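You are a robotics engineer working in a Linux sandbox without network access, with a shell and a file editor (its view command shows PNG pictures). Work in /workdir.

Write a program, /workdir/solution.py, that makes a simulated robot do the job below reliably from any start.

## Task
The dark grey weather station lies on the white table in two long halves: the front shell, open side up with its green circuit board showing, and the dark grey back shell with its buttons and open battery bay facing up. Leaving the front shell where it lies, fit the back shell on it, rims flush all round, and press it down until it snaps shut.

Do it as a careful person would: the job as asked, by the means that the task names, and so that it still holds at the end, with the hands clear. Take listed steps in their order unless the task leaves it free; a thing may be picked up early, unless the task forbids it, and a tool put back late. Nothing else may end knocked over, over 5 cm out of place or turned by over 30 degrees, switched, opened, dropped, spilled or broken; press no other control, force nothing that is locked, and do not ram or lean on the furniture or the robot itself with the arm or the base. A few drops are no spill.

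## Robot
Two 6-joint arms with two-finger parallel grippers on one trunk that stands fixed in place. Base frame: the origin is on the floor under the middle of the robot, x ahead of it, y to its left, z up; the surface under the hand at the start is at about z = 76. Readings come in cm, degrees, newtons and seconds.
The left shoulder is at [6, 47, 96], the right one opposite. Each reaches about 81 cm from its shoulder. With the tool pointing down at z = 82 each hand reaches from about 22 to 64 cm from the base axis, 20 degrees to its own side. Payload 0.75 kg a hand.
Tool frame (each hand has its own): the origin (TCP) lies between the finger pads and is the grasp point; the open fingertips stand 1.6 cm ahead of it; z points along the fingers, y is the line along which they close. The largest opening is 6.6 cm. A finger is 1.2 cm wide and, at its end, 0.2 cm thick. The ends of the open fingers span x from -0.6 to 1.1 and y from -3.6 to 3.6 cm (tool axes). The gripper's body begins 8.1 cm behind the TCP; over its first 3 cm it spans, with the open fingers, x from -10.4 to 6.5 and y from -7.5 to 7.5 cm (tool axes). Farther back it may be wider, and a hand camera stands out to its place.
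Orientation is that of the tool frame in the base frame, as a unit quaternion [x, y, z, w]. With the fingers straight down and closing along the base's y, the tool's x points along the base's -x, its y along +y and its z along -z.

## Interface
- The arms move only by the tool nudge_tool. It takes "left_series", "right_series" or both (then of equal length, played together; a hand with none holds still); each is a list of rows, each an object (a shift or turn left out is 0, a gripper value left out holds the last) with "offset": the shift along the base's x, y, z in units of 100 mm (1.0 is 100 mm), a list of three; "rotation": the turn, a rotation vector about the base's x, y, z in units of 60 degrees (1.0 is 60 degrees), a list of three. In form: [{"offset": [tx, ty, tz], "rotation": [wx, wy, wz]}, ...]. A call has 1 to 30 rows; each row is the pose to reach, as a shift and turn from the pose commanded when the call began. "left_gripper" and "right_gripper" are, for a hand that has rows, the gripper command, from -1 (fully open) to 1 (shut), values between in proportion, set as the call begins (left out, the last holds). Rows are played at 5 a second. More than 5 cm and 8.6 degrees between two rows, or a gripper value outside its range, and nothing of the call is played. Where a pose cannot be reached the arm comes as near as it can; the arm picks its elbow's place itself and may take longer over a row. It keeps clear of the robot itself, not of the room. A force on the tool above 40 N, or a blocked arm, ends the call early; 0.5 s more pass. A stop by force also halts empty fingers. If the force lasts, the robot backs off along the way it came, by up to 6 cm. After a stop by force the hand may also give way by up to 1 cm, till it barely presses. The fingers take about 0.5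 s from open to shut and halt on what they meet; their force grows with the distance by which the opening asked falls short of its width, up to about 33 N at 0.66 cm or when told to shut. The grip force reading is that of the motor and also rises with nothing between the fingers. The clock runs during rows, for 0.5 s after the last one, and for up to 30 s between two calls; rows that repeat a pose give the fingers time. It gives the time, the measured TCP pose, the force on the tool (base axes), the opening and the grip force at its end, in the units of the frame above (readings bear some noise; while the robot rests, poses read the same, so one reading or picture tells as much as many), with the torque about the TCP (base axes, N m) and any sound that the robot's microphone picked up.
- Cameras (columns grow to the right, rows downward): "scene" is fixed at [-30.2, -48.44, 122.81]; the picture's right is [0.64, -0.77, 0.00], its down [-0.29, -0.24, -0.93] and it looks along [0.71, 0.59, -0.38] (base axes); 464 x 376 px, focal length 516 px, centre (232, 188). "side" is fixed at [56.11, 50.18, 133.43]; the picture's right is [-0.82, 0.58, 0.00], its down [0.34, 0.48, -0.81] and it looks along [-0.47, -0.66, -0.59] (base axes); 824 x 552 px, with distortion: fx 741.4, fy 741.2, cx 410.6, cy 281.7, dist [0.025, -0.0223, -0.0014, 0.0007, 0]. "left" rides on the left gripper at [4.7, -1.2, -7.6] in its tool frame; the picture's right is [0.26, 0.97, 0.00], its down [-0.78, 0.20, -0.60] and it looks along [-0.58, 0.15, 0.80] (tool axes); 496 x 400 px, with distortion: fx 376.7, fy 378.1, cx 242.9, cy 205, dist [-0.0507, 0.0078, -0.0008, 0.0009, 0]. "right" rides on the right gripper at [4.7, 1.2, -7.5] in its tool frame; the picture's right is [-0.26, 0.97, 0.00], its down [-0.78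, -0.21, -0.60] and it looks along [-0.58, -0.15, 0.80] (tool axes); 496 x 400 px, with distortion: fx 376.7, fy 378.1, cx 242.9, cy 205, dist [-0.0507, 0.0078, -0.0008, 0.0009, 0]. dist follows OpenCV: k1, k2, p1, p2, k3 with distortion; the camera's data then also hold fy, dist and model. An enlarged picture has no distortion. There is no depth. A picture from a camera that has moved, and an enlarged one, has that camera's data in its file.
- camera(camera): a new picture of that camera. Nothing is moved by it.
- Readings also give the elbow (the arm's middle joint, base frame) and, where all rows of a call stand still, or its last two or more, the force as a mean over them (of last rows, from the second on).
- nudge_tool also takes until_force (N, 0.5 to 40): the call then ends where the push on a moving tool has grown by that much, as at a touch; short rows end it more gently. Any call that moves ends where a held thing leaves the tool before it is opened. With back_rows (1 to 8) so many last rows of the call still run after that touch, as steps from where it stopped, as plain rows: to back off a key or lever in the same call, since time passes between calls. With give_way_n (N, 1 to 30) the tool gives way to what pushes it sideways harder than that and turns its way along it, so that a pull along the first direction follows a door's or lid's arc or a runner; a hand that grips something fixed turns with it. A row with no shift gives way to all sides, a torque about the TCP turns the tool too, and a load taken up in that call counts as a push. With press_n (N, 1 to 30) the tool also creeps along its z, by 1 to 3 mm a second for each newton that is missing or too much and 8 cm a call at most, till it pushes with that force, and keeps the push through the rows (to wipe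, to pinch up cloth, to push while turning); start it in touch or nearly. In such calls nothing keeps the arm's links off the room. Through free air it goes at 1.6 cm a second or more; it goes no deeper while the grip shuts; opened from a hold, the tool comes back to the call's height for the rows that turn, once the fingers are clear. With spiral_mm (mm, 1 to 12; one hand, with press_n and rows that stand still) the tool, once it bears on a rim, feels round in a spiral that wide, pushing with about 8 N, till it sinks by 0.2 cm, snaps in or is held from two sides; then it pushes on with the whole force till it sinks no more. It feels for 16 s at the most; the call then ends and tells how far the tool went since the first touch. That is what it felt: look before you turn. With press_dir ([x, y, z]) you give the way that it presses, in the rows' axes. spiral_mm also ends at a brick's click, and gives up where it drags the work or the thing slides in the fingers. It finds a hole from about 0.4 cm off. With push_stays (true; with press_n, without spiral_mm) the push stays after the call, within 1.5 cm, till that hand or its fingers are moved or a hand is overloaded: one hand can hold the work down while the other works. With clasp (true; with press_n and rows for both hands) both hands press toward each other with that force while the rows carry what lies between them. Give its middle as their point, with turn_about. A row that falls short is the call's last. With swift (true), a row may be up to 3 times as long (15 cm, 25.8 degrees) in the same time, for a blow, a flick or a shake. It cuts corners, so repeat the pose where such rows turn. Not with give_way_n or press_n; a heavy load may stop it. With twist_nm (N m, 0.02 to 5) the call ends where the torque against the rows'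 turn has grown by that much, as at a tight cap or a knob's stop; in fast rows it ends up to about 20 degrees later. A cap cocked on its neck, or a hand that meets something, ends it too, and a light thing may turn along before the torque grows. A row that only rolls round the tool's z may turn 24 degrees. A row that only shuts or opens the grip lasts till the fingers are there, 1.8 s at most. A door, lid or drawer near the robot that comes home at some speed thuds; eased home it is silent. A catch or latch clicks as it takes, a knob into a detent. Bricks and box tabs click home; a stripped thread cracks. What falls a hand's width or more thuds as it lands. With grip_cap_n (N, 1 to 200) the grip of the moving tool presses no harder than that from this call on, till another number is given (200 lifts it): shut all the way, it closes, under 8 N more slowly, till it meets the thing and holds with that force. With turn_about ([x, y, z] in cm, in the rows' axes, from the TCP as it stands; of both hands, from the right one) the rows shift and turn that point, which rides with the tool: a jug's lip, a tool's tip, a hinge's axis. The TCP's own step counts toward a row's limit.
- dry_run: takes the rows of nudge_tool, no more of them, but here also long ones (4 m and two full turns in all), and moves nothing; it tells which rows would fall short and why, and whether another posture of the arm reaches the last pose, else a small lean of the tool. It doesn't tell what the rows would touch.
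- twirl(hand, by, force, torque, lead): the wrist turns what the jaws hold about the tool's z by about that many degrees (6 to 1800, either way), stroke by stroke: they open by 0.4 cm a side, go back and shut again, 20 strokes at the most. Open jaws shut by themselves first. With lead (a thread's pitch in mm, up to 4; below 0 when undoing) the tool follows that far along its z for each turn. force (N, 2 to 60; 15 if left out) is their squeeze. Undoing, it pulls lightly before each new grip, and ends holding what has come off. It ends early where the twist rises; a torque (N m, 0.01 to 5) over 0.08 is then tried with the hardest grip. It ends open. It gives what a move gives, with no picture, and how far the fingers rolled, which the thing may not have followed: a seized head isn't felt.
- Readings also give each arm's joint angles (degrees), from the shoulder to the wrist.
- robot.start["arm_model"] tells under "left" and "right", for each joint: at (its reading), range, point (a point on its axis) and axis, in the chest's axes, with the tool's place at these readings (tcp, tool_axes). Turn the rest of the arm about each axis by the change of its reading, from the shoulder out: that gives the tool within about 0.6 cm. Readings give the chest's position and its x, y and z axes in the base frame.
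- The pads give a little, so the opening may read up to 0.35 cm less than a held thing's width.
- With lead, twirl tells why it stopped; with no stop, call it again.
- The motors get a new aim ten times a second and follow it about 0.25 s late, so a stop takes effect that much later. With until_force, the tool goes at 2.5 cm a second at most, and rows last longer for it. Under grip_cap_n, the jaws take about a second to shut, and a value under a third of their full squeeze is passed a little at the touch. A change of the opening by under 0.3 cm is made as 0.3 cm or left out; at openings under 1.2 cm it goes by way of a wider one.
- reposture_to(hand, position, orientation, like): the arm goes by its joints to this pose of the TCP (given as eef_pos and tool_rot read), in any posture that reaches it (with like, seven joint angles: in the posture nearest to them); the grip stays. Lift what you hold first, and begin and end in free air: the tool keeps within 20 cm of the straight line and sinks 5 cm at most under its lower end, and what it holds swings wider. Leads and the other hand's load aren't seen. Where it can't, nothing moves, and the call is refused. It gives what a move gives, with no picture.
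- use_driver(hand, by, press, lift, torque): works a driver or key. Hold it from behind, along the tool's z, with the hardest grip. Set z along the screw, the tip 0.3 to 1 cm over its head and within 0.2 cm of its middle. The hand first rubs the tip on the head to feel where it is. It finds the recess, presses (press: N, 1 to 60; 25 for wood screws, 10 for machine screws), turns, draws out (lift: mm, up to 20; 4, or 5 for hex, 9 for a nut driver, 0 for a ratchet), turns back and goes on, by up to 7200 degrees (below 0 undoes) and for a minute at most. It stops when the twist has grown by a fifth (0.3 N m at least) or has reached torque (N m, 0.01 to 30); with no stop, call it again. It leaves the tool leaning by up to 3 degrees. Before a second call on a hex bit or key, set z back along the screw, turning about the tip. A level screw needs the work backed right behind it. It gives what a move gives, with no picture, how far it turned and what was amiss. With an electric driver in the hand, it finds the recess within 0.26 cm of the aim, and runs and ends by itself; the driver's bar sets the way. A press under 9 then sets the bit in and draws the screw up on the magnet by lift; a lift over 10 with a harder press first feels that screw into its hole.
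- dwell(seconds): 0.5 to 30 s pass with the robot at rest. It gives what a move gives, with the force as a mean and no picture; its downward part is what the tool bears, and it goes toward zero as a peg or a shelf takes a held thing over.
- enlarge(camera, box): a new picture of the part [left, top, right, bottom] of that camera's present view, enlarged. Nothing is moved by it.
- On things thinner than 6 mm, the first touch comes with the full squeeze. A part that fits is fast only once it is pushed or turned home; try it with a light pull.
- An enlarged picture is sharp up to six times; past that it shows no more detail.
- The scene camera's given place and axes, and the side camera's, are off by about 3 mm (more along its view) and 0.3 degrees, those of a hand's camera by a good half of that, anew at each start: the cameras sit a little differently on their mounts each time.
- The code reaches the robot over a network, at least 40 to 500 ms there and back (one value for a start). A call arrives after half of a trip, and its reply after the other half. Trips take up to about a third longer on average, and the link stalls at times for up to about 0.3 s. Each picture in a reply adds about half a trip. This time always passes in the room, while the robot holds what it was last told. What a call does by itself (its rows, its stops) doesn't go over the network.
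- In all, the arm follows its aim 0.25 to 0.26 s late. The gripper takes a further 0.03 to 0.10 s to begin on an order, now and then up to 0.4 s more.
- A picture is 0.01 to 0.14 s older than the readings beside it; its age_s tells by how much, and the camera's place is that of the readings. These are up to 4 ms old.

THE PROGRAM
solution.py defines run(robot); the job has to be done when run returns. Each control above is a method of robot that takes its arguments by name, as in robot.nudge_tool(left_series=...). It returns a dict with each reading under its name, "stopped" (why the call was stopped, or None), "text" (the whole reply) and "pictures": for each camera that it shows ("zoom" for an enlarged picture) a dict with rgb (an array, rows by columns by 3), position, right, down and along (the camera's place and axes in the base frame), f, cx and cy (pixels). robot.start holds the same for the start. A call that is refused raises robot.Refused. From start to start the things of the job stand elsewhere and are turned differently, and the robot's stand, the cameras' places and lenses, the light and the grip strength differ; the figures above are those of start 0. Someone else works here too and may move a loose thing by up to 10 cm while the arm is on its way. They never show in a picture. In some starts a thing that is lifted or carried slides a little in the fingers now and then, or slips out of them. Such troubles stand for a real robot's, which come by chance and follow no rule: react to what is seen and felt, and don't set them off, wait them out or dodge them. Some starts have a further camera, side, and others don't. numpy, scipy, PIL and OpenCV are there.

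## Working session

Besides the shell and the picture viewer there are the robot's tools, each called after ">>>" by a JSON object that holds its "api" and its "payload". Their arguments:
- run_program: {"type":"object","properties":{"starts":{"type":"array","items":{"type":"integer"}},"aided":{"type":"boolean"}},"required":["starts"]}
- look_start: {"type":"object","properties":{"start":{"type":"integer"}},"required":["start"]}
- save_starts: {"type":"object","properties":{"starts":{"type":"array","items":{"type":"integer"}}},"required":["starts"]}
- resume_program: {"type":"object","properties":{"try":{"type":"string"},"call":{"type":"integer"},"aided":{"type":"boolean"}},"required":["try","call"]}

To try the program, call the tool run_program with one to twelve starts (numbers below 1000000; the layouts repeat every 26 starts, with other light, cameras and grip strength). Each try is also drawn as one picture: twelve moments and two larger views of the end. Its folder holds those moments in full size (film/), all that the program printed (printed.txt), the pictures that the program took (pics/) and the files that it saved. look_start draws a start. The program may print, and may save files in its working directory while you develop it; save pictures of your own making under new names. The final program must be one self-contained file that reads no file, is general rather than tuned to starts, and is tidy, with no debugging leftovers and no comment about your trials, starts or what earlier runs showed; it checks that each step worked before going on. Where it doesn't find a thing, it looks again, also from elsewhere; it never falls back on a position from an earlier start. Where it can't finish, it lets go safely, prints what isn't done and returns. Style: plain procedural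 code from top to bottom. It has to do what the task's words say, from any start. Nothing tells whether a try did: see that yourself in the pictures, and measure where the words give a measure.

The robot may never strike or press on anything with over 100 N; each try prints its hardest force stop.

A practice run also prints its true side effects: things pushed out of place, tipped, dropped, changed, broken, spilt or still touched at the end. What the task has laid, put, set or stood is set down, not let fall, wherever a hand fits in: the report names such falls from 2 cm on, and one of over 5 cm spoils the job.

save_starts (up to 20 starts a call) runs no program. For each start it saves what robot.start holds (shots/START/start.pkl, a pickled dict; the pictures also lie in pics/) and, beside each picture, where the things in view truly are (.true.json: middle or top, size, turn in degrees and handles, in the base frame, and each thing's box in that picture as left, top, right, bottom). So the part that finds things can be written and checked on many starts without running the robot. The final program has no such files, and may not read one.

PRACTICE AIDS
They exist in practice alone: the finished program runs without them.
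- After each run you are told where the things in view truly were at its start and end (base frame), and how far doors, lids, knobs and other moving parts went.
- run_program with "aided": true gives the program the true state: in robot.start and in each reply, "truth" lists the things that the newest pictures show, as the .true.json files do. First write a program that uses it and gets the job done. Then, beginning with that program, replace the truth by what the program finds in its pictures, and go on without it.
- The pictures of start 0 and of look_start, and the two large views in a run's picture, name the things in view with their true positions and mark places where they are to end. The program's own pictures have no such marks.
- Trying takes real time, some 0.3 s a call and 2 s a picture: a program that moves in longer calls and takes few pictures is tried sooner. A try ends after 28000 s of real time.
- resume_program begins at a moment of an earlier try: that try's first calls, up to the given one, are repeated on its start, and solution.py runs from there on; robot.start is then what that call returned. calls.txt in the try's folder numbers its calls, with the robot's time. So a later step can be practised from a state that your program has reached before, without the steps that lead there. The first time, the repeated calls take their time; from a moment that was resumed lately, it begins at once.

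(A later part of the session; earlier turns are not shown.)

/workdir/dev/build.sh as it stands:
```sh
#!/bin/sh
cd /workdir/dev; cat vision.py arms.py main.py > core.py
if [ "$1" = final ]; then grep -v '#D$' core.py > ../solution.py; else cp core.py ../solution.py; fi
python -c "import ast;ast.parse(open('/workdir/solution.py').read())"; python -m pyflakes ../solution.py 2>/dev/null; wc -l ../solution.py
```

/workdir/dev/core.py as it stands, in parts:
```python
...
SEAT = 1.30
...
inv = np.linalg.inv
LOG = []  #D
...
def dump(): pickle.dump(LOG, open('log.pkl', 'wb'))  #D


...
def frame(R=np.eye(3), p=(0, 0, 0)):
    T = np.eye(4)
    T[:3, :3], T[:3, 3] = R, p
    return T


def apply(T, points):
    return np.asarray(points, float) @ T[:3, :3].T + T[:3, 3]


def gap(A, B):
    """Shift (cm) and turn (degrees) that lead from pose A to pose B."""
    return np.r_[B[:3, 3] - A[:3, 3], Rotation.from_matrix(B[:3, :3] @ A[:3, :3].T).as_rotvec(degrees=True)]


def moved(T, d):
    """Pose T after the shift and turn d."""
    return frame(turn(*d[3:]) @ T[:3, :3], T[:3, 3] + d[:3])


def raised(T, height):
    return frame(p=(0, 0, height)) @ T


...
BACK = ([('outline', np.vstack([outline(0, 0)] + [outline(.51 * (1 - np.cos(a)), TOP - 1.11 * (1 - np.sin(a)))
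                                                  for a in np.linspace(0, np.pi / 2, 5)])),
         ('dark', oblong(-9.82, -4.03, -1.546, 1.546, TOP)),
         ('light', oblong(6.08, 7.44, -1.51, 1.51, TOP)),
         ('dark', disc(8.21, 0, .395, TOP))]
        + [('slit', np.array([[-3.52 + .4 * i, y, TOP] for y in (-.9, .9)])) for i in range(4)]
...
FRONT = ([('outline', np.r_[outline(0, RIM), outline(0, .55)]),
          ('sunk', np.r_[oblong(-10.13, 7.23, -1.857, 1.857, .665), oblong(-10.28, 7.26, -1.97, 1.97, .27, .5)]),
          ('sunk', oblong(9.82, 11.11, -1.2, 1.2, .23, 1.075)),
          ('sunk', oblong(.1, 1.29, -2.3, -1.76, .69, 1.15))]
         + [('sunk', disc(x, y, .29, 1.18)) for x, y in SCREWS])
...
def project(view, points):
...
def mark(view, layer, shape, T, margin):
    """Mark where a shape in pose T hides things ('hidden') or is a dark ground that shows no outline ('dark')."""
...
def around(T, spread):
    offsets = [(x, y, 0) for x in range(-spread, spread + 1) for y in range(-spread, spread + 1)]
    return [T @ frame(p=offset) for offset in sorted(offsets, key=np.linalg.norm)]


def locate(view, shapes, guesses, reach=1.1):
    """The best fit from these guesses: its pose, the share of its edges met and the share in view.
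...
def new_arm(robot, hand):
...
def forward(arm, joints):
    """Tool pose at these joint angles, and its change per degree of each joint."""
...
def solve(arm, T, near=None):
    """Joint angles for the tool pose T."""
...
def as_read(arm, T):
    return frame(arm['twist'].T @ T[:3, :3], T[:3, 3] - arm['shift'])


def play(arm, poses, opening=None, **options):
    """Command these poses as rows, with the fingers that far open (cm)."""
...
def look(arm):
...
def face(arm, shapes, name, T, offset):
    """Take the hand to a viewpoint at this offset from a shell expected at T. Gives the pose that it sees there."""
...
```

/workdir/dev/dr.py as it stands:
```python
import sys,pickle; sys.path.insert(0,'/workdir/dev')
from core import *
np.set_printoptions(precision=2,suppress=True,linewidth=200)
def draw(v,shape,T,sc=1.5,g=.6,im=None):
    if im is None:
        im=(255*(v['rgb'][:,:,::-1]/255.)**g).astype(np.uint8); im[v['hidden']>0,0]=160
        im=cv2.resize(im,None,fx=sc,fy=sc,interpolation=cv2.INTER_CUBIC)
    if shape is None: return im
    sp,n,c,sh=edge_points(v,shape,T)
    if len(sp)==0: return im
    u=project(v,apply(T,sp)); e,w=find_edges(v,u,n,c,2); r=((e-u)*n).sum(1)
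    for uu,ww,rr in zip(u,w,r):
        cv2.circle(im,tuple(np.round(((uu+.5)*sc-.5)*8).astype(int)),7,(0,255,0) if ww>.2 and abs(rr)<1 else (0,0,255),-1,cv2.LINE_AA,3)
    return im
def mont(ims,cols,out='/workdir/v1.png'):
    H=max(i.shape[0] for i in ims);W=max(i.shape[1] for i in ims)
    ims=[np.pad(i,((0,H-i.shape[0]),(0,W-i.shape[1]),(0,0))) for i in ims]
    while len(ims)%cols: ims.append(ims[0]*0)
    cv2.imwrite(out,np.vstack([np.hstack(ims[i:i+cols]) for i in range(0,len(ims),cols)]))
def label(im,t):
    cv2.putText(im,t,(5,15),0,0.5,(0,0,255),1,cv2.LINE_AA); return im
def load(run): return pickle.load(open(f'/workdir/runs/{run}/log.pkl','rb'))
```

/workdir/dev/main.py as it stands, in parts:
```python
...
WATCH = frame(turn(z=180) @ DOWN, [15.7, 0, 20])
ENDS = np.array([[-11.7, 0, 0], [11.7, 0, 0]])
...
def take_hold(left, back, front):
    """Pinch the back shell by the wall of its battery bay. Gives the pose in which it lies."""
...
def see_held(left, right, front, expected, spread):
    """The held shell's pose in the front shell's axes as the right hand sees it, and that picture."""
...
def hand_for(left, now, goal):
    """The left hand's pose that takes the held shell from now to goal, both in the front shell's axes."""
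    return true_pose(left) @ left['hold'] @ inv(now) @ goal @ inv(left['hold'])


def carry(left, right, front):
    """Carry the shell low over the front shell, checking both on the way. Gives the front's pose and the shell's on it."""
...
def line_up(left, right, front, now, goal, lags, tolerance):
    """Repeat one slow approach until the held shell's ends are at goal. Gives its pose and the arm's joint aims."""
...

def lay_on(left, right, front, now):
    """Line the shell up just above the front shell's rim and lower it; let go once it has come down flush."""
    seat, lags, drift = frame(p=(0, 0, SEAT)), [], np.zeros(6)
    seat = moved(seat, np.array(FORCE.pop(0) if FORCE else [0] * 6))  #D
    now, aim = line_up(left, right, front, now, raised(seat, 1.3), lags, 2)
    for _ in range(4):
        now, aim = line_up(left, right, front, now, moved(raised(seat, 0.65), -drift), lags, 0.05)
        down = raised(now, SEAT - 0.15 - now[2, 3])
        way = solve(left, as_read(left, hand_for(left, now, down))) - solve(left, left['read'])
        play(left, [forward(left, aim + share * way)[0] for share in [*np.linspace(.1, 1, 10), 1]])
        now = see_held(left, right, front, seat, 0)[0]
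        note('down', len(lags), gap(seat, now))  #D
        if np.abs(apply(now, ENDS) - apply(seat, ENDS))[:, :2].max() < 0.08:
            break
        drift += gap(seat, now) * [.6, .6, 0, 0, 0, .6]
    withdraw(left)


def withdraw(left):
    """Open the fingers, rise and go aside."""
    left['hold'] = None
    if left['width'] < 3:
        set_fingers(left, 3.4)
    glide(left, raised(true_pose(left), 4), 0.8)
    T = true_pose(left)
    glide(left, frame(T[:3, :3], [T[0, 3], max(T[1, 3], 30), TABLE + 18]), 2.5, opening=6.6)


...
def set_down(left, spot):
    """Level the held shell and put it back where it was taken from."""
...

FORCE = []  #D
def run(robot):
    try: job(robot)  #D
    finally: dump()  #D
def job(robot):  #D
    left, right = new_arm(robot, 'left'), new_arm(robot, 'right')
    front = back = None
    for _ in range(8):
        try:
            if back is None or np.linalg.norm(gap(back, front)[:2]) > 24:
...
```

View /workdir/v1.png

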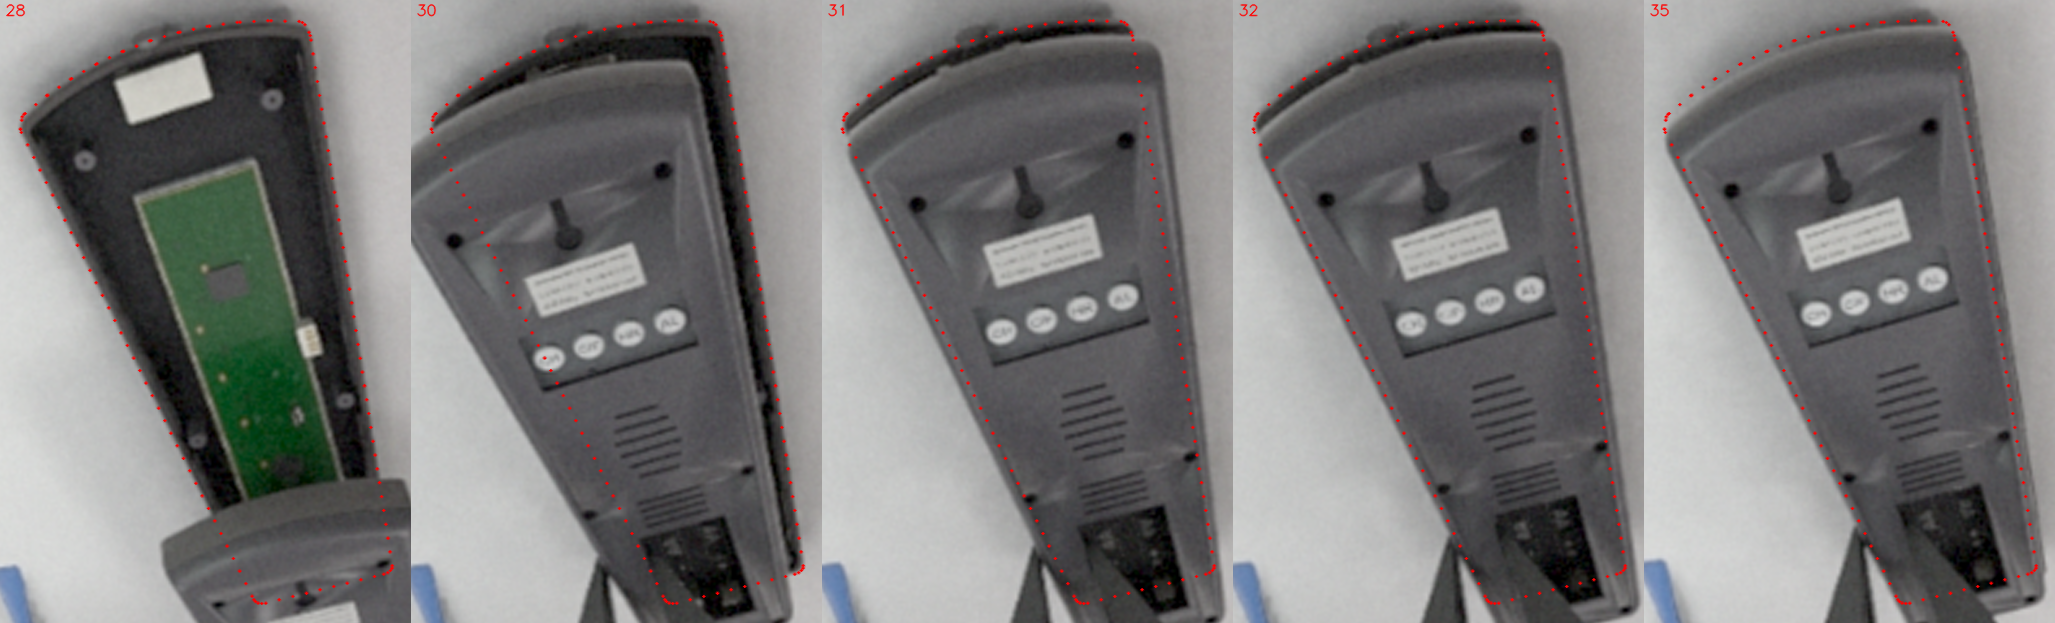

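```bash
cd /workdir/dev; cat > seq2.py <<'E'
from dr import *
# seq2.py cols scale run:frontidx:i,j,k ... : wide end with the front outline overlaid
sc=float(sys.argv[2]); ims=[]
for t in sys.argv[3:]:
    r,fi,idx=t.split(':'); F=[a for a,k in load(r) if a[0]=='_fit']; f=F[int(fi)]
    for i in map(int,idx.split(',')):
        v=dict(F[i][1]); v['hidden']=v['hidden']*0; im=draw(v,None,None,sc)
        P=FRONT[0][1]; u=(project(v,apply(f[3],P))+.5)*sc-.5
        h=cv2.convexHull(u.astype(np.float32))[:,0]
        for a,b in zip(h,np.roll(h,1,0)):
            for t in np.arange(0,1,14/max(np.linalg.norm(a-b),14)): cv2.circle(im,tuple(np.round((a*(1-t)+b*t)*8).astype(int)),8,(0,0,255),-1,cv2.LINE_AA,3)
        u=u[P[:,0]>0]; lo=np.maximum(u.min(0)-20,0).astype(int); hi=(u.max(0)+20).astype(int)
        ims.append(label(im[lo[1]:hi[1],lo[0]:hi[0]].copy(),f'{r[4:]} {i}'))
mont(ims,int(sys.argv[1]))
E
python seq2.py 5 3 026_start13:28:32,33,34,35,36 026_start7:28:32,33,34,35,36 026_start8:28:35,36,37,38,42,43,44,45,46,47
```

```text
(no output)
```

View /workdir/v1.png

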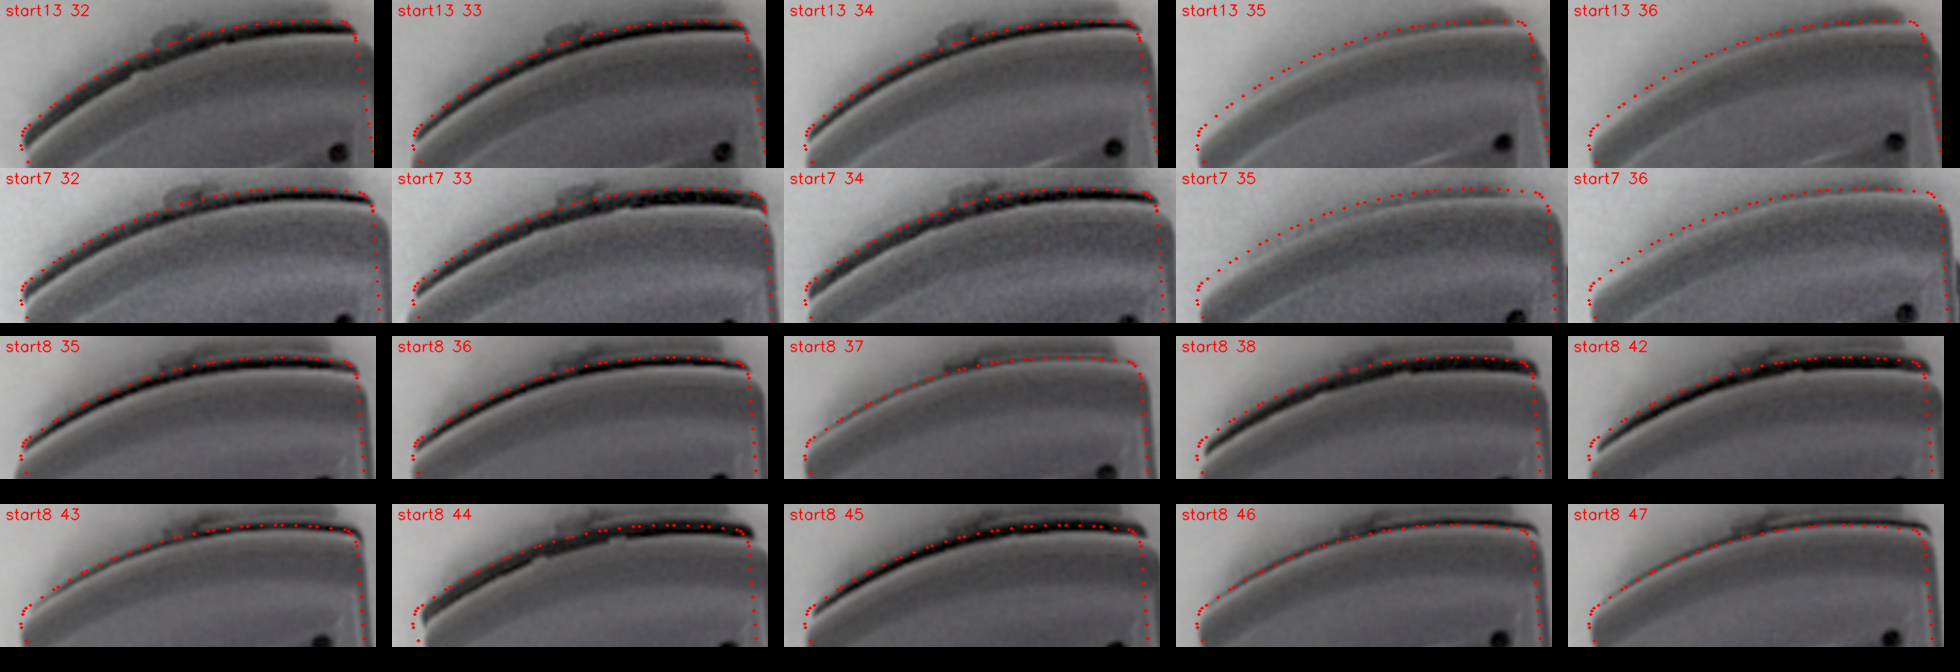

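```bash
cd /workdir/dev; python - <<'E'
from dr import *
log=load('026_start13'); n=0; plays=[]
for a,k in log:
    if a[0]=='_play': plays.append(a)
    if a[0]=='down': break
p,q=plays[-2],plays[-1]
print(p[4]['t'],q[4]['t'],len(q[2]))
for x in plays[-4:]: print(x[4]['left_eef_pos'],x[4]['left_force'],x[4]['left_joint angles'],x[4]['left_grip_width'])
for T in q[2]: print(gap(p[2][-1],T))
pickle.dump((p[2][-1],q[2]),open('/tmp/down13.pkl','wb'))
print(list(q[4].keys()))
E
grep -n -E "^(3[5-9]|4[0-9]) " ../runs/026_start13/calls.txt | tr '\n' ';'; ls ../runs/026_start13/pics | head -5; ls ../shots/13/pics
```

```text
55.1 58.4 11
[38.58, -6.61, 80.79] [-1.2, 1.3, 4.2] [54.6, 50.8, 0.0, 62.3, 18.6, 44.3, -39.0] 1.65
[38.73, -6.68, 80.75] [-1.0, 0.6, 3.6] [54.5, 51.1, 0.0, 61.8, 19.0, 44.4, -39.2] 1.65
[38.72, -6.6, 80.58] [-8.4, 9.7, 2.7] [54.7, 51.2, 0.0, 61.9, 17.9, 44.3, -38.5] 1.65
[38.76, -6.6, 80.31] [-1.9, 2.6, 5.8] [54.6, 51.5, 0.0, 61.9, 18.1, 44.0, -38.6] 1.65
[ 0.   -0.   -0.06 -0.    0.   -0.  ]
[ 0.   -0.   -0.12 -0.    0.   -0.  ]
[ 0.   -0.   -0.18 -0.    0.   -0.01]
[ 0.   -0.   -0.24 -0.    0.   -0.01]
[ 0.   -0.   -0.3  -0.    0.   -0.01]
[ 0.   -0.   -0.36 -0.    0.   -0.01]
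[ 0.   -0.   -0.42 -0.    0.   -0.01]
[ 0.   -0.   -0.48 -0.    0.   -0.01]
[ 0.   -0.   -0.54 -0.    0.   -0.02]
[ 0.   -0.   -0.6  -0.    0.   -0.02]
[ 0.   -0.   -0.6  -0.    0.   -0.02]
['stopped', 'text', 't', 'left_eef_pos', 'left_tool_rot', 'left_force', 'left_ft_torque', 'left_grip_width', 'left_gripper_force', 'left_joint angles', 'left_elbow', 'right_eef_pos', 'right_tool_rot', 'right_force', 'right_ft_torque', 'right_grip_width', 'right_gripper_force', 'right_joint angles', 'right_elbow', "left joints allow a turn about the tool's z of", 'chest position', 'chest axes']
35:35 60.7 s nudge_tool;36:36 62.9 s nudge_tool;37:37 67.2 s nudge_tool;38:38 67.4 s camera;39:39 69.3 s nudge_tool;40:40 69.5 s camera;41:41 72.8 s nudge_tool;42:42 74.7 s nudge_tool;43:43 78.5 s nudge_tool;44:44 82.2 s nudge_tool;45:45 85.9 s nudge_tool;46:46 89.7 s nudge_tool;47:47 91.0 s nudge_tool;48:48 93.2 s nudge_tool;49:49 94.9 s nudge_tool;000_left.json
000_left.png
000_right.json
000_right.png
000_scene.json
000_left.json
000_left.png
000_left.true.json
000_right.json
000_right.png
000_right.true.json
000_scene.json
000_scene.png
000_scene.true.json
000_side.json
000_side.png
000_side.true.json
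```

```bash
cd /workdir/dev; grep -n -B3 -A1 " 58.4 s" ../runs/026_start13/calls.txt; cat > ../solution.py <<'E'
import numpy as np, pickle
def run(robot):
    out=[]
    def shot():
        d={}
        for cam in ('right','left'):
            r=robot.camera(camera=cam); d[cam]=r['pictures'][cam]['rgb']
        out.append(d)
        tr=[(t['name'][13:18],t.get('middle'),t.get('turn') or t.get('turned')) for t in r.get('truth',[]) if 'shell' in t['name']]
        return tr
    print(shot())
    for i in range(6):
        r=robot.nudge_tool(left_series=[dict(offset=[0,0,-0.005]),dict(offset=[0,0,-0.01])])
        print(r['left_eef_pos'],r['left_force'],shot())
    pickle.dump(out,open('shots.pkl','wb'))
E
python -c "
import json;d=json.load(open('/workdir/shots/13/pics/000_right.true.json'));print(d if isinstance(d,list) and 0 else str(d)[:500])"
```

```text
30-30 51.3 s camera
31-31 55.1 s nudge_tool
32-32 55.4 s camera
33:33 58.4 s nudge_tool
34-34 58.6 s camera
{'time_s': 0.0, 'things': [{'name': 'grey station front shell', 'centre': [36.6, -13.1, 76.7], 'size': [23.5, 8.5, 1.4], 'yaw': -86.0, 'tilt': 0, 'foot_top_z': [76.0, 77.4], 'box': [157, -4, 395, 87]}, {'name': 'grey station back shell', 'centre': [35.0, 15.0, 77.0], 'size': [23.5, 8.5, 1.9], 'yaw': -90.0, 'tilt': 1, 'foot_top_z': [76.0, 78.1]}, {'name': 'grey station channel button', 'centre': [36.8, 10.5, 77.7], 'handles': [[36.8, 10.5, 77.9]], 'moves': 'slides', 'axis': [-0.02, 0.0, -1.0], 'n
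```

```bash
cd /workdir; sed -i "s/t.get('middle'),t.get('turn') or t.get('turned')/t['centre'],t['yaw'],t['tilt']/; s/for t in r.get('truth',\[\])/for t in (r['truth']['things'] if isinstance(r['truth'],dict) else r['truth'])/" solution.py; cat solution.py | sed -n 9p
```

```text
        tr=[(t['name'][13:18],t['centre'],t['yaw'],t['tilt']) for t in (r['truth']['things'] if isinstance(r['truth'],dict) else r['truth']) if 'shell' in t['name']]
```

>>> {"api": "resume_program", "payload": {"try": "026_start13", "call": 32, "aided": true}}

```text
start 13: the program ran to its end; ended at 67 s after 20 calls; force stops 0; side effects: station back is still touched; picture: runs/027_start13/film.png
truly, at the start (base frame, cm): grey station front shell middle [36.6, -13.1, 76.7], turned -86.0 degrees; grey station back shell middle [35.0, 15.0, 77.0], turned -90.0 degrees; grey station channel button middle [36.8, 10.5, 77.7], slid to -0.0 (shut 0.0, open 0.1); grey station unit button middle [35.6, 10.5, 77.8], slid to -0.0 (shut 0.0, open 0.1); grey station hour button middle [34.4, 10.5, 77.8], slid to -0.0 (shut 0.0, open 0.1); grey station first battery slot spring middle [35.8, 24.3, 77.0], slid to -0.0 (shut 0.0, open 0.2); grey station alarm button middle [33.2, 10.5, 77.8], slid to -0.0 (shut 0.0, open 0.1); grey station talk button middle [37.4, -24.9, 76.8], slid to -0.0 (shut 0.0, open 0.1); cross-head screwdriver middle [53.0, 14.5, 76.9], turned -70.0 degrees; plastic pry tool middle [48.8, 0.9, 76.3], turned -94.0 degrees; circuit brush middle [48.8, -35.3, 76.9], turned 86.0 degrees; sensor channel switch middle [62.4, 27.4, 78.9], slid to 0.0 (shut 0.0, open 1.6); sensor send button middle [65.2, 24.1, 78.7], slid to -0.0 (shut 0.0, open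 0.1); tester button middle [50.4, 43.4, 78.4], slid to -0.0 (shut 0.0, open 0.1); outdoor sensor middle [63.5, 28.5, 77.3], turned -82.0 degrees; sensor cover middle [63.0, 32.1, 78.6], turned -82.0 degrees
truly, at the end (base frame, cm): grey station front shell middle [36.6, -13.0, 76.7], turned -86.0 degrees; grey station first battery slot spring middle [36.7, -3.6, 78.3], slid to -0.0 (shut 0.0, open 0.2); grey station second battery slot spring middle [35.5, -8.6, 78.3], slid to -0.0 (shut 0.0, open 0.2); grey station back shell middle [36.6, -13.0, 78.3], turned -86.0 degrees; grey station channel button middle [38.7, -17.4, 79.0], slid to -0.0 (shut 0.0, open 0.1); grey station unit button middle [37.5, -17.5, 79.0], slid to -0.0 (shut 0.0, open 0.1); grey station hour button middle [36.3, -17.5, 79.0], slid to -0.0 (shut 0.0, open 0.1); grey station alarm button middle [35.1, -17.6, 79.0], slid to -0.0 (shut 0.0, open 0.1); plastic pry tool middle [48.8, 0.9, 76.3], turned -94.0 degrees; grey station talk button middle [37.4, -24.8, 76.8], slid to -0.0 (shut 0.0, open 0.1); circuit brush middle [48.8, -35.3, 76.9], turned 86.0 degrees; cross-head screwdriver middle [53.0, 14.5, 76.9], turned -70.0 degrees; stand cord middle [56.6, -40.8, 76.5]; weather station stand middle [67.8, 7.4, 78.9], turned -134.0 degrees; screw tray middle [67.0, -38.5, 76.8], turned -95.0 degrees; sensor send button middle [65.2, 24.1, 78.7], slid to -0.0 (shut 0.0, open 0.1)
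truly, parts that move: grey station channel button slides from 0 (shut) to 1 (open) mm: -0 at the start, -0 to -0 on the way, -0 at the end; grey station unit button slides from 0 (shut) to 1 (open) mm: -0 at the start, -0 to -0 on the way, -0 at the end; grey station hour button slides from 0 (shut) to 1 (open) mm: -0 at the start, -0 to -0 on the way, -0 at the end; grey station first battery slot spring slides from 0 (shut) to 2 (open) mm: -0 at the start, -0 to -0 on the way, -0 at the end; grey station alarm button slides from 0 (shut) to 1 (open) mm: -0 at the start, -0 to -0 on the way, -0 at the end; grey station talk button slides from 0 (shut) to 1 (open) mm: -0 at the start, -0 to -0 on the way, -0 at the end; sensor channel switch slides from 0 (shut) to 16 (open) mm: 0 at the start, 0 to 0 on the way, 0 at the end; sensor send button slides from 0 (shut) to 1 (open) mm: -0 at the start, -0 to -0 on the way, -0 at the end
[('front', [36.6, -13.1, 76.7], -86.0, 0), ('back ', [36.6, -13.0, 78.6], -86.0, 1)]
[38.72, -6.6, 80.53] [-5.1, 7.4, 3.0] [('front', [36.6, -13.1, 76.7], -86.0, 0), ('back ', [36.6, -13.0, 78.6], -86.0, 1)]
[38.73, -6.57, 80.48] [-1.7, 0.8, 3.7] [('front', [36.6, -13.1, 76.7], -86.0, 0), ('back ', [36.6, -13.0, 78.5], -86.0, 1)]
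[38.71, -6.51, 80.28] [-8.1, 11.8, 3.5] [('front', [36.6, -13.0, 76.7], -86.0, 0), ('back ', [36.6, -13.0, 78.3], -86.0, 1)]
[38.73, -6.52, 80.26] [-7.5, 9.8, 4.7] [('front', [36.6, -13.0, 76.7], -86.0, 0), ('back ', [36.6, -13.0, 78.3], -86.0, 1)]
[38.76, -6.54, 80.25] [0.1, -0.8, 4.3] [('front', [36.6, -13.0, 76.7], -86.0, 0), ('back ', [36.6, -13.0, 78.3], -86.0, 0)]
[38.76, -6.56, 80.23] [-1.3, 3.6, 5.2] [('front', [36.6, -13.0, 76.7], -86.0, 0), ('back ', [36.6, -13.0, 78.3], -86.0, 0)]
```

```bash
cd /workdir; cat > solution.py <<'E'
import numpy as np, pickle
def run(robot):
    out=[]
    def shot():
        d={}
        for cam in ('left','right'):
            r=robot.camera(camera=cam); d[cam]=r['pictures'][cam]['rgb']
        out.append(d)
        return [(t['name'][13:18],t['centre'],t['yaw'],t['tilt']) for t in (r['truth']['things'] if isinstance(r['truth'],dict) else r['truth']) if 'shell' in t['name']]
    print(shot())
    r=robot.dwell(seconds=3); print(r['left_eef_pos'],r['left_force'],shot())
    z=robot.enlarge(camera='side',box=[400,150,640,310]); out[-1]['side']=z['pictures']['zoom']['rgb']
    pickle.dump(out,open('shots.pkl','wb'))
E
python -c "
import json;d=json.load(open('/workdir/shots/13/pics/000_side.true.json'));print([(t['name'],t.get('box')) for t in d['things'] if 'shell' in t['name']])
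d=json.load(open('/workdir/shots/13/pics/000_scene.true.json'));print([(t['name'],t.get('box')) for t in d['things'] if 'shell' in t['name']])"
```

```text
[('grey station front shell', [467, 363, 659, 525]), ('grey station back shell', [332, 247, 473, 371])]
[('grey station front shell', [81, 244, 254, 337]), ('grey station back shell', [253, 193, 385, 258])]
```

```bash
cd /workdir; sed -i "s/box=\[400,150,640,310\]/box=[450,340,680,530]/" solution.py; sed -i "s/    pickle.dump/    z=robot.enlarge(camera='scene',box=[70,215,270,345]); out[-1]['scene']=z['pictures']['zoom']['rgb']\n    pickle.dump/" solution.py; cat solution.py | tail -4
```

```text
    r=robot.dwell(seconds=3); print(r['left_eef_pos'],r['left_force'],shot())
    z=robot.enlarge(camera='side',box=[450,340,680,530]); out[-1]['side']=z['pictures']['zoom']['rgb']
    z=robot.enlarge(camera='scene',box=[70,215,270,345]); out[-1]['scene']=z['pictures']['zoom']['rgb']
    pickle.dump(out,open('shots.pkl','wb'))
```

>>> {"api": "resume_program", "payload": {"try": "026_start13", "call": 33, "aided": true}}

```text
start 13: the program ran to its end; ended at 64 s after 7 calls; force stops 0; side effects: station back is still touched; picture: runs/028_start13/film.png
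truly, at the start (base frame, cm): grey station front shell middle [36.6, -13.1, 76.7], turned -86.0 degrees; grey station back shell middle [35.0, 15.0, 77.0], turned -90.0 degrees; grey station channel button middle [36.8, 10.5, 77.7], slid to -0.0 (shut 0.0, open 0.1); grey station unit button middle [35.6, 10.5, 77.8], slid to -0.0 (shut 0.0, open 0.1); grey station hour button middle [34.4, 10.5, 77.8], slid to -0.0 (shut 0.0, open 0.1); grey station first battery slot spring middle [35.8, 24.3, 77.0], slid to -0.0 (shut 0.0, open 0.2); grey station alarm button middle [33.2, 10.5, 77.8], slid to -0.0 (shut 0.0, open 0.1); grey station talk button middle [37.4, -24.9, 76.8], slid to -0.0 (shut 0.0, open 0.1); cross-head screwdriver middle [53.0, 14.5, 76.9], turned -70.0 degrees; plastic pry tool middle [48.8, 0.9, 76.3], turned -94.0 degrees; circuit brush middle [48.8, -35.3, 76.9], turned 86.0 degrees; sensor channel switch middle [62.4, 27.4, 78.9], slid to 0.0 (shut 0.0, open 1.6); sensor send button middle [65.2, 24.1, 78.7], slid to -0.0 (shut 0.0, open 0.1); tester button middle [50.4, 43.4, 78.4], slid to -0.0 (shut 0.0, open 0.1); outdoor sensor middle [63.5, 28.5, 77.3], turned -82.0 degrees; sensor cover middle [63.0, 32.1, 78.6], turned -82.0 degrees
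truly, at the end (base frame, cm): grey station front shell middle [36.3, -12.3, 76.7], turned -86.0 degrees; grey station first battery slot spring middle [36.7, -3.7, 78.3], slid to -0.0 (shut 0.0, open 0.2); grey station second battery slot spring middle [35.5, -8.7, 78.3], slid to -0.0 (shut 0.0, open 0.2); grey station back shell middle [36.6, -13.0, 78.3], turned -86.0 degrees; grey station channel button middle [38.7, -17.4, 79.1], slid to -0.0 (shut 0.0, open 0.1); grey station unit button middle [37.5, -17.5, 79.1], slid to -0.0 (shut 0.0, open 0.1); grey station hour button middle [36.3, -17.6, 79.1], slid to -0.0 (shut 0.0, open 0.1); grey station alarm button middle [35.1, -17.7, 79.1], slid to -0.0 (shut 0.0, open 0.1); plastic pry tool middle [48.8, 0.9, 76.3], turned -94.0 degrees; grey station talk button middle [37.2, -24.2, 76.8], slid to -0.0 (shut 0.0, open 0.1); circuit brush middle [48.8, -35.3, 76.9], turned 86.0 degrees; cross-head screwdriver middle [53.0, 14.5, 76.9], turned -70.0 degrees; stand cord middle [56.6, -40.8, 76.5]; weather station stand middle [67.8, 7.4, 78.9], turned -134.0 degrees; screw tray middle [67.0, -38.5, 76.8], turned -95.0 degrees; sensor send button middle [65.2, 24.1, 78.7], slid to -0.0 (shut 0.0, open 0.1)
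truly, parts that move: grey station channel button slides from 0 (shut) to 1 (open) mm: -0 at the start, -0 to -0 on the way, -0 at the end; grey station unit button slides from 0 (shut) to 1 (open) mm: -0 at the start, -0 to -0 on the way, -0 at the end; grey station hour button slides from 0 (shut) to 1 (open) mm: -0 at the start, -0 to -0 on the way, -0 at the end; grey station first battery slot spring slides from 0 (shut) to 2 (open) mm: -0 at the start, -0 to -0 on the way, -0 at the end; grey station alarm button slides from 0 (shut) to 1 (open) mm: -0 at the start, -0 to -0 on the way, -0 at the end; grey station talk button slides from 0 (shut) to 1 (open) mm: -0 at the start, -0 to -0 on the way, -0 at the end; sensor channel switch slides from 0 (shut) to 16 (open) mm: 0 at the start, 0 to 0 on the way, 0 at the end; sensor send button slides from 0 (shut) to 1 (open) mm: -0 at the start, -0 to -0 on the way, -0 at the end
[('front', [36.3, -12.3, 76.7], -86.0, 0), ('back ', [36.6, -13.0, 78.4], -86.0, 0)]
[38.74, -6.62, 80.21] [-1.7, 2.6, 5.8] [('front', [36.3, -12.3, 76.7], -86.0, 0), ('back ', [36.6, -13.0, 78.3], -86.0, 0)]
```

```bash
cd /workdir/dev; python - <<'E'
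s=open('main.py').read()
a=s.index('def lay_on'); b=s.index('def withdraw')
s=s[:a]+'''def lay_on(left, right, front, now):
    """Line the shell up over the front shell, lower it to a hair above the rim and let go once it is flush there."""
    seat, lags, drift = frame(p=(0.03, 0, SEAT)), [], np.zeros(6)
    seat = moved(seat, np.array(FORCE.pop(0) if FORCE else [0] * 6))  #D
    now, aim = line_up(left, right, front, now, raised(seat, 1.3), lags, 2)
    for _ in range(4):
        now, aim = line_up(left, right, front, now, moved(raised(seat, 0.65), -drift), lags, 0.05)
        down = raised(now, SEAT + CLEAR[0] - now[2, 3])
        way = solve(left, as_read(left, hand_for(left, now, down))) - solve(left, left['read'])
        play(left, [forward(left, aim + share * way)[0] for share in [*np.linspace(.1, 1, 10), 1]])
        now = see_held(left, right, front, seat, 0)[0]
        miss = apply(now, ENDS) - apply(seat, ENDS)
        note('down', len(lags), gap(seat, now))  #D
        if np.abs(miss[:, :2]).max() < 0.08 or miss[:, 2].min() < 0.2:
            break
        drift += gap(seat, now) * [.6, .6, 0, 0, 0, .6]
    tr(left, 'down')  #D
    withdraw(left)


'''+s[b:]
s=s.replace("FORCE = []  #D\n","""FORCE = []  #D
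CLEAR = [0.28]
TR = []  #D
def tr(arm, tag):  #D
    if 'truth' not in arm['robot'].start: return  #D
    t = arm['robot'].camera(camera='right')['truth']; t = t['things'] if isinstance(t, dict) else t  #D
    t = {x['name'][13:18]: np.array(x['centre'] + [x['yaw']]) for x in t if 'shell' in x['name']}  #D
    TR.append((tag, t)); note('_tr', tag, t)  #D
""")
open('main.py','w').write(s)
E
cat > exp1.py <<'E'

def job(robot):
    left, right = new_arm(robot, 'left'), new_arm(robot, 'right')
    front = face(right, [FRONT], 'front', None, WATCH); back = None
    global note
    old = note
    def note(*a, **k): LOG.append((a, k))
    for i, clear in enumerate((0.28, 0.1, 0.28, 0.1, 0.28)):
        CLEAR[0] = clear
        try:
            tr(left, 'start')
            back = take_hold(left, back, front); tr(left, 'pinch')
            front, now = carry(left, right, front); tr(left, 'carried')
            n0 = len(LOG)
            lay_on(left, right, front, now); tr(left, 'laid')
            back = raised(front, SEAT)
            view = look(right); mark(view, 'dark', FRONT[:1], front, 3)
            stack, score, _ = locate(view, [BACK], around(back, 1))
            g = gap(frame(p=(0, 0, SEAT)), inv(front) @ stack)
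            downs = [a for a, k in LOG[n0:] if a[0] == 'down']
            F = [t['front'] for _, t in TR[-5:]]
            r = lambda x, n=2: np.round(x, n).tolist()
            print(clear, len(downs), downs[-1][1], 'down', r(downs[-1][2]), 'laid', r(g), 'h', r(g[2] + abs(g[3]) * .062 + abs(g[4]) * .2),
                  'front', [r(np.hypot(*(b - a)[:2]), 1) for a, b in zip(F, F[1:])], 'rel', r((TR[-1][1]['back '] - F[-1])[:3], 1))
        except Setback as e:
            print('Setback', e)
            if left['hold'] is not None and left['width'] > 1: set_down(left, back)
            withdraw(left)
E
./build.sh; cat exp1.py >> ../solution.py
```

```text
754 ../solution.py
```

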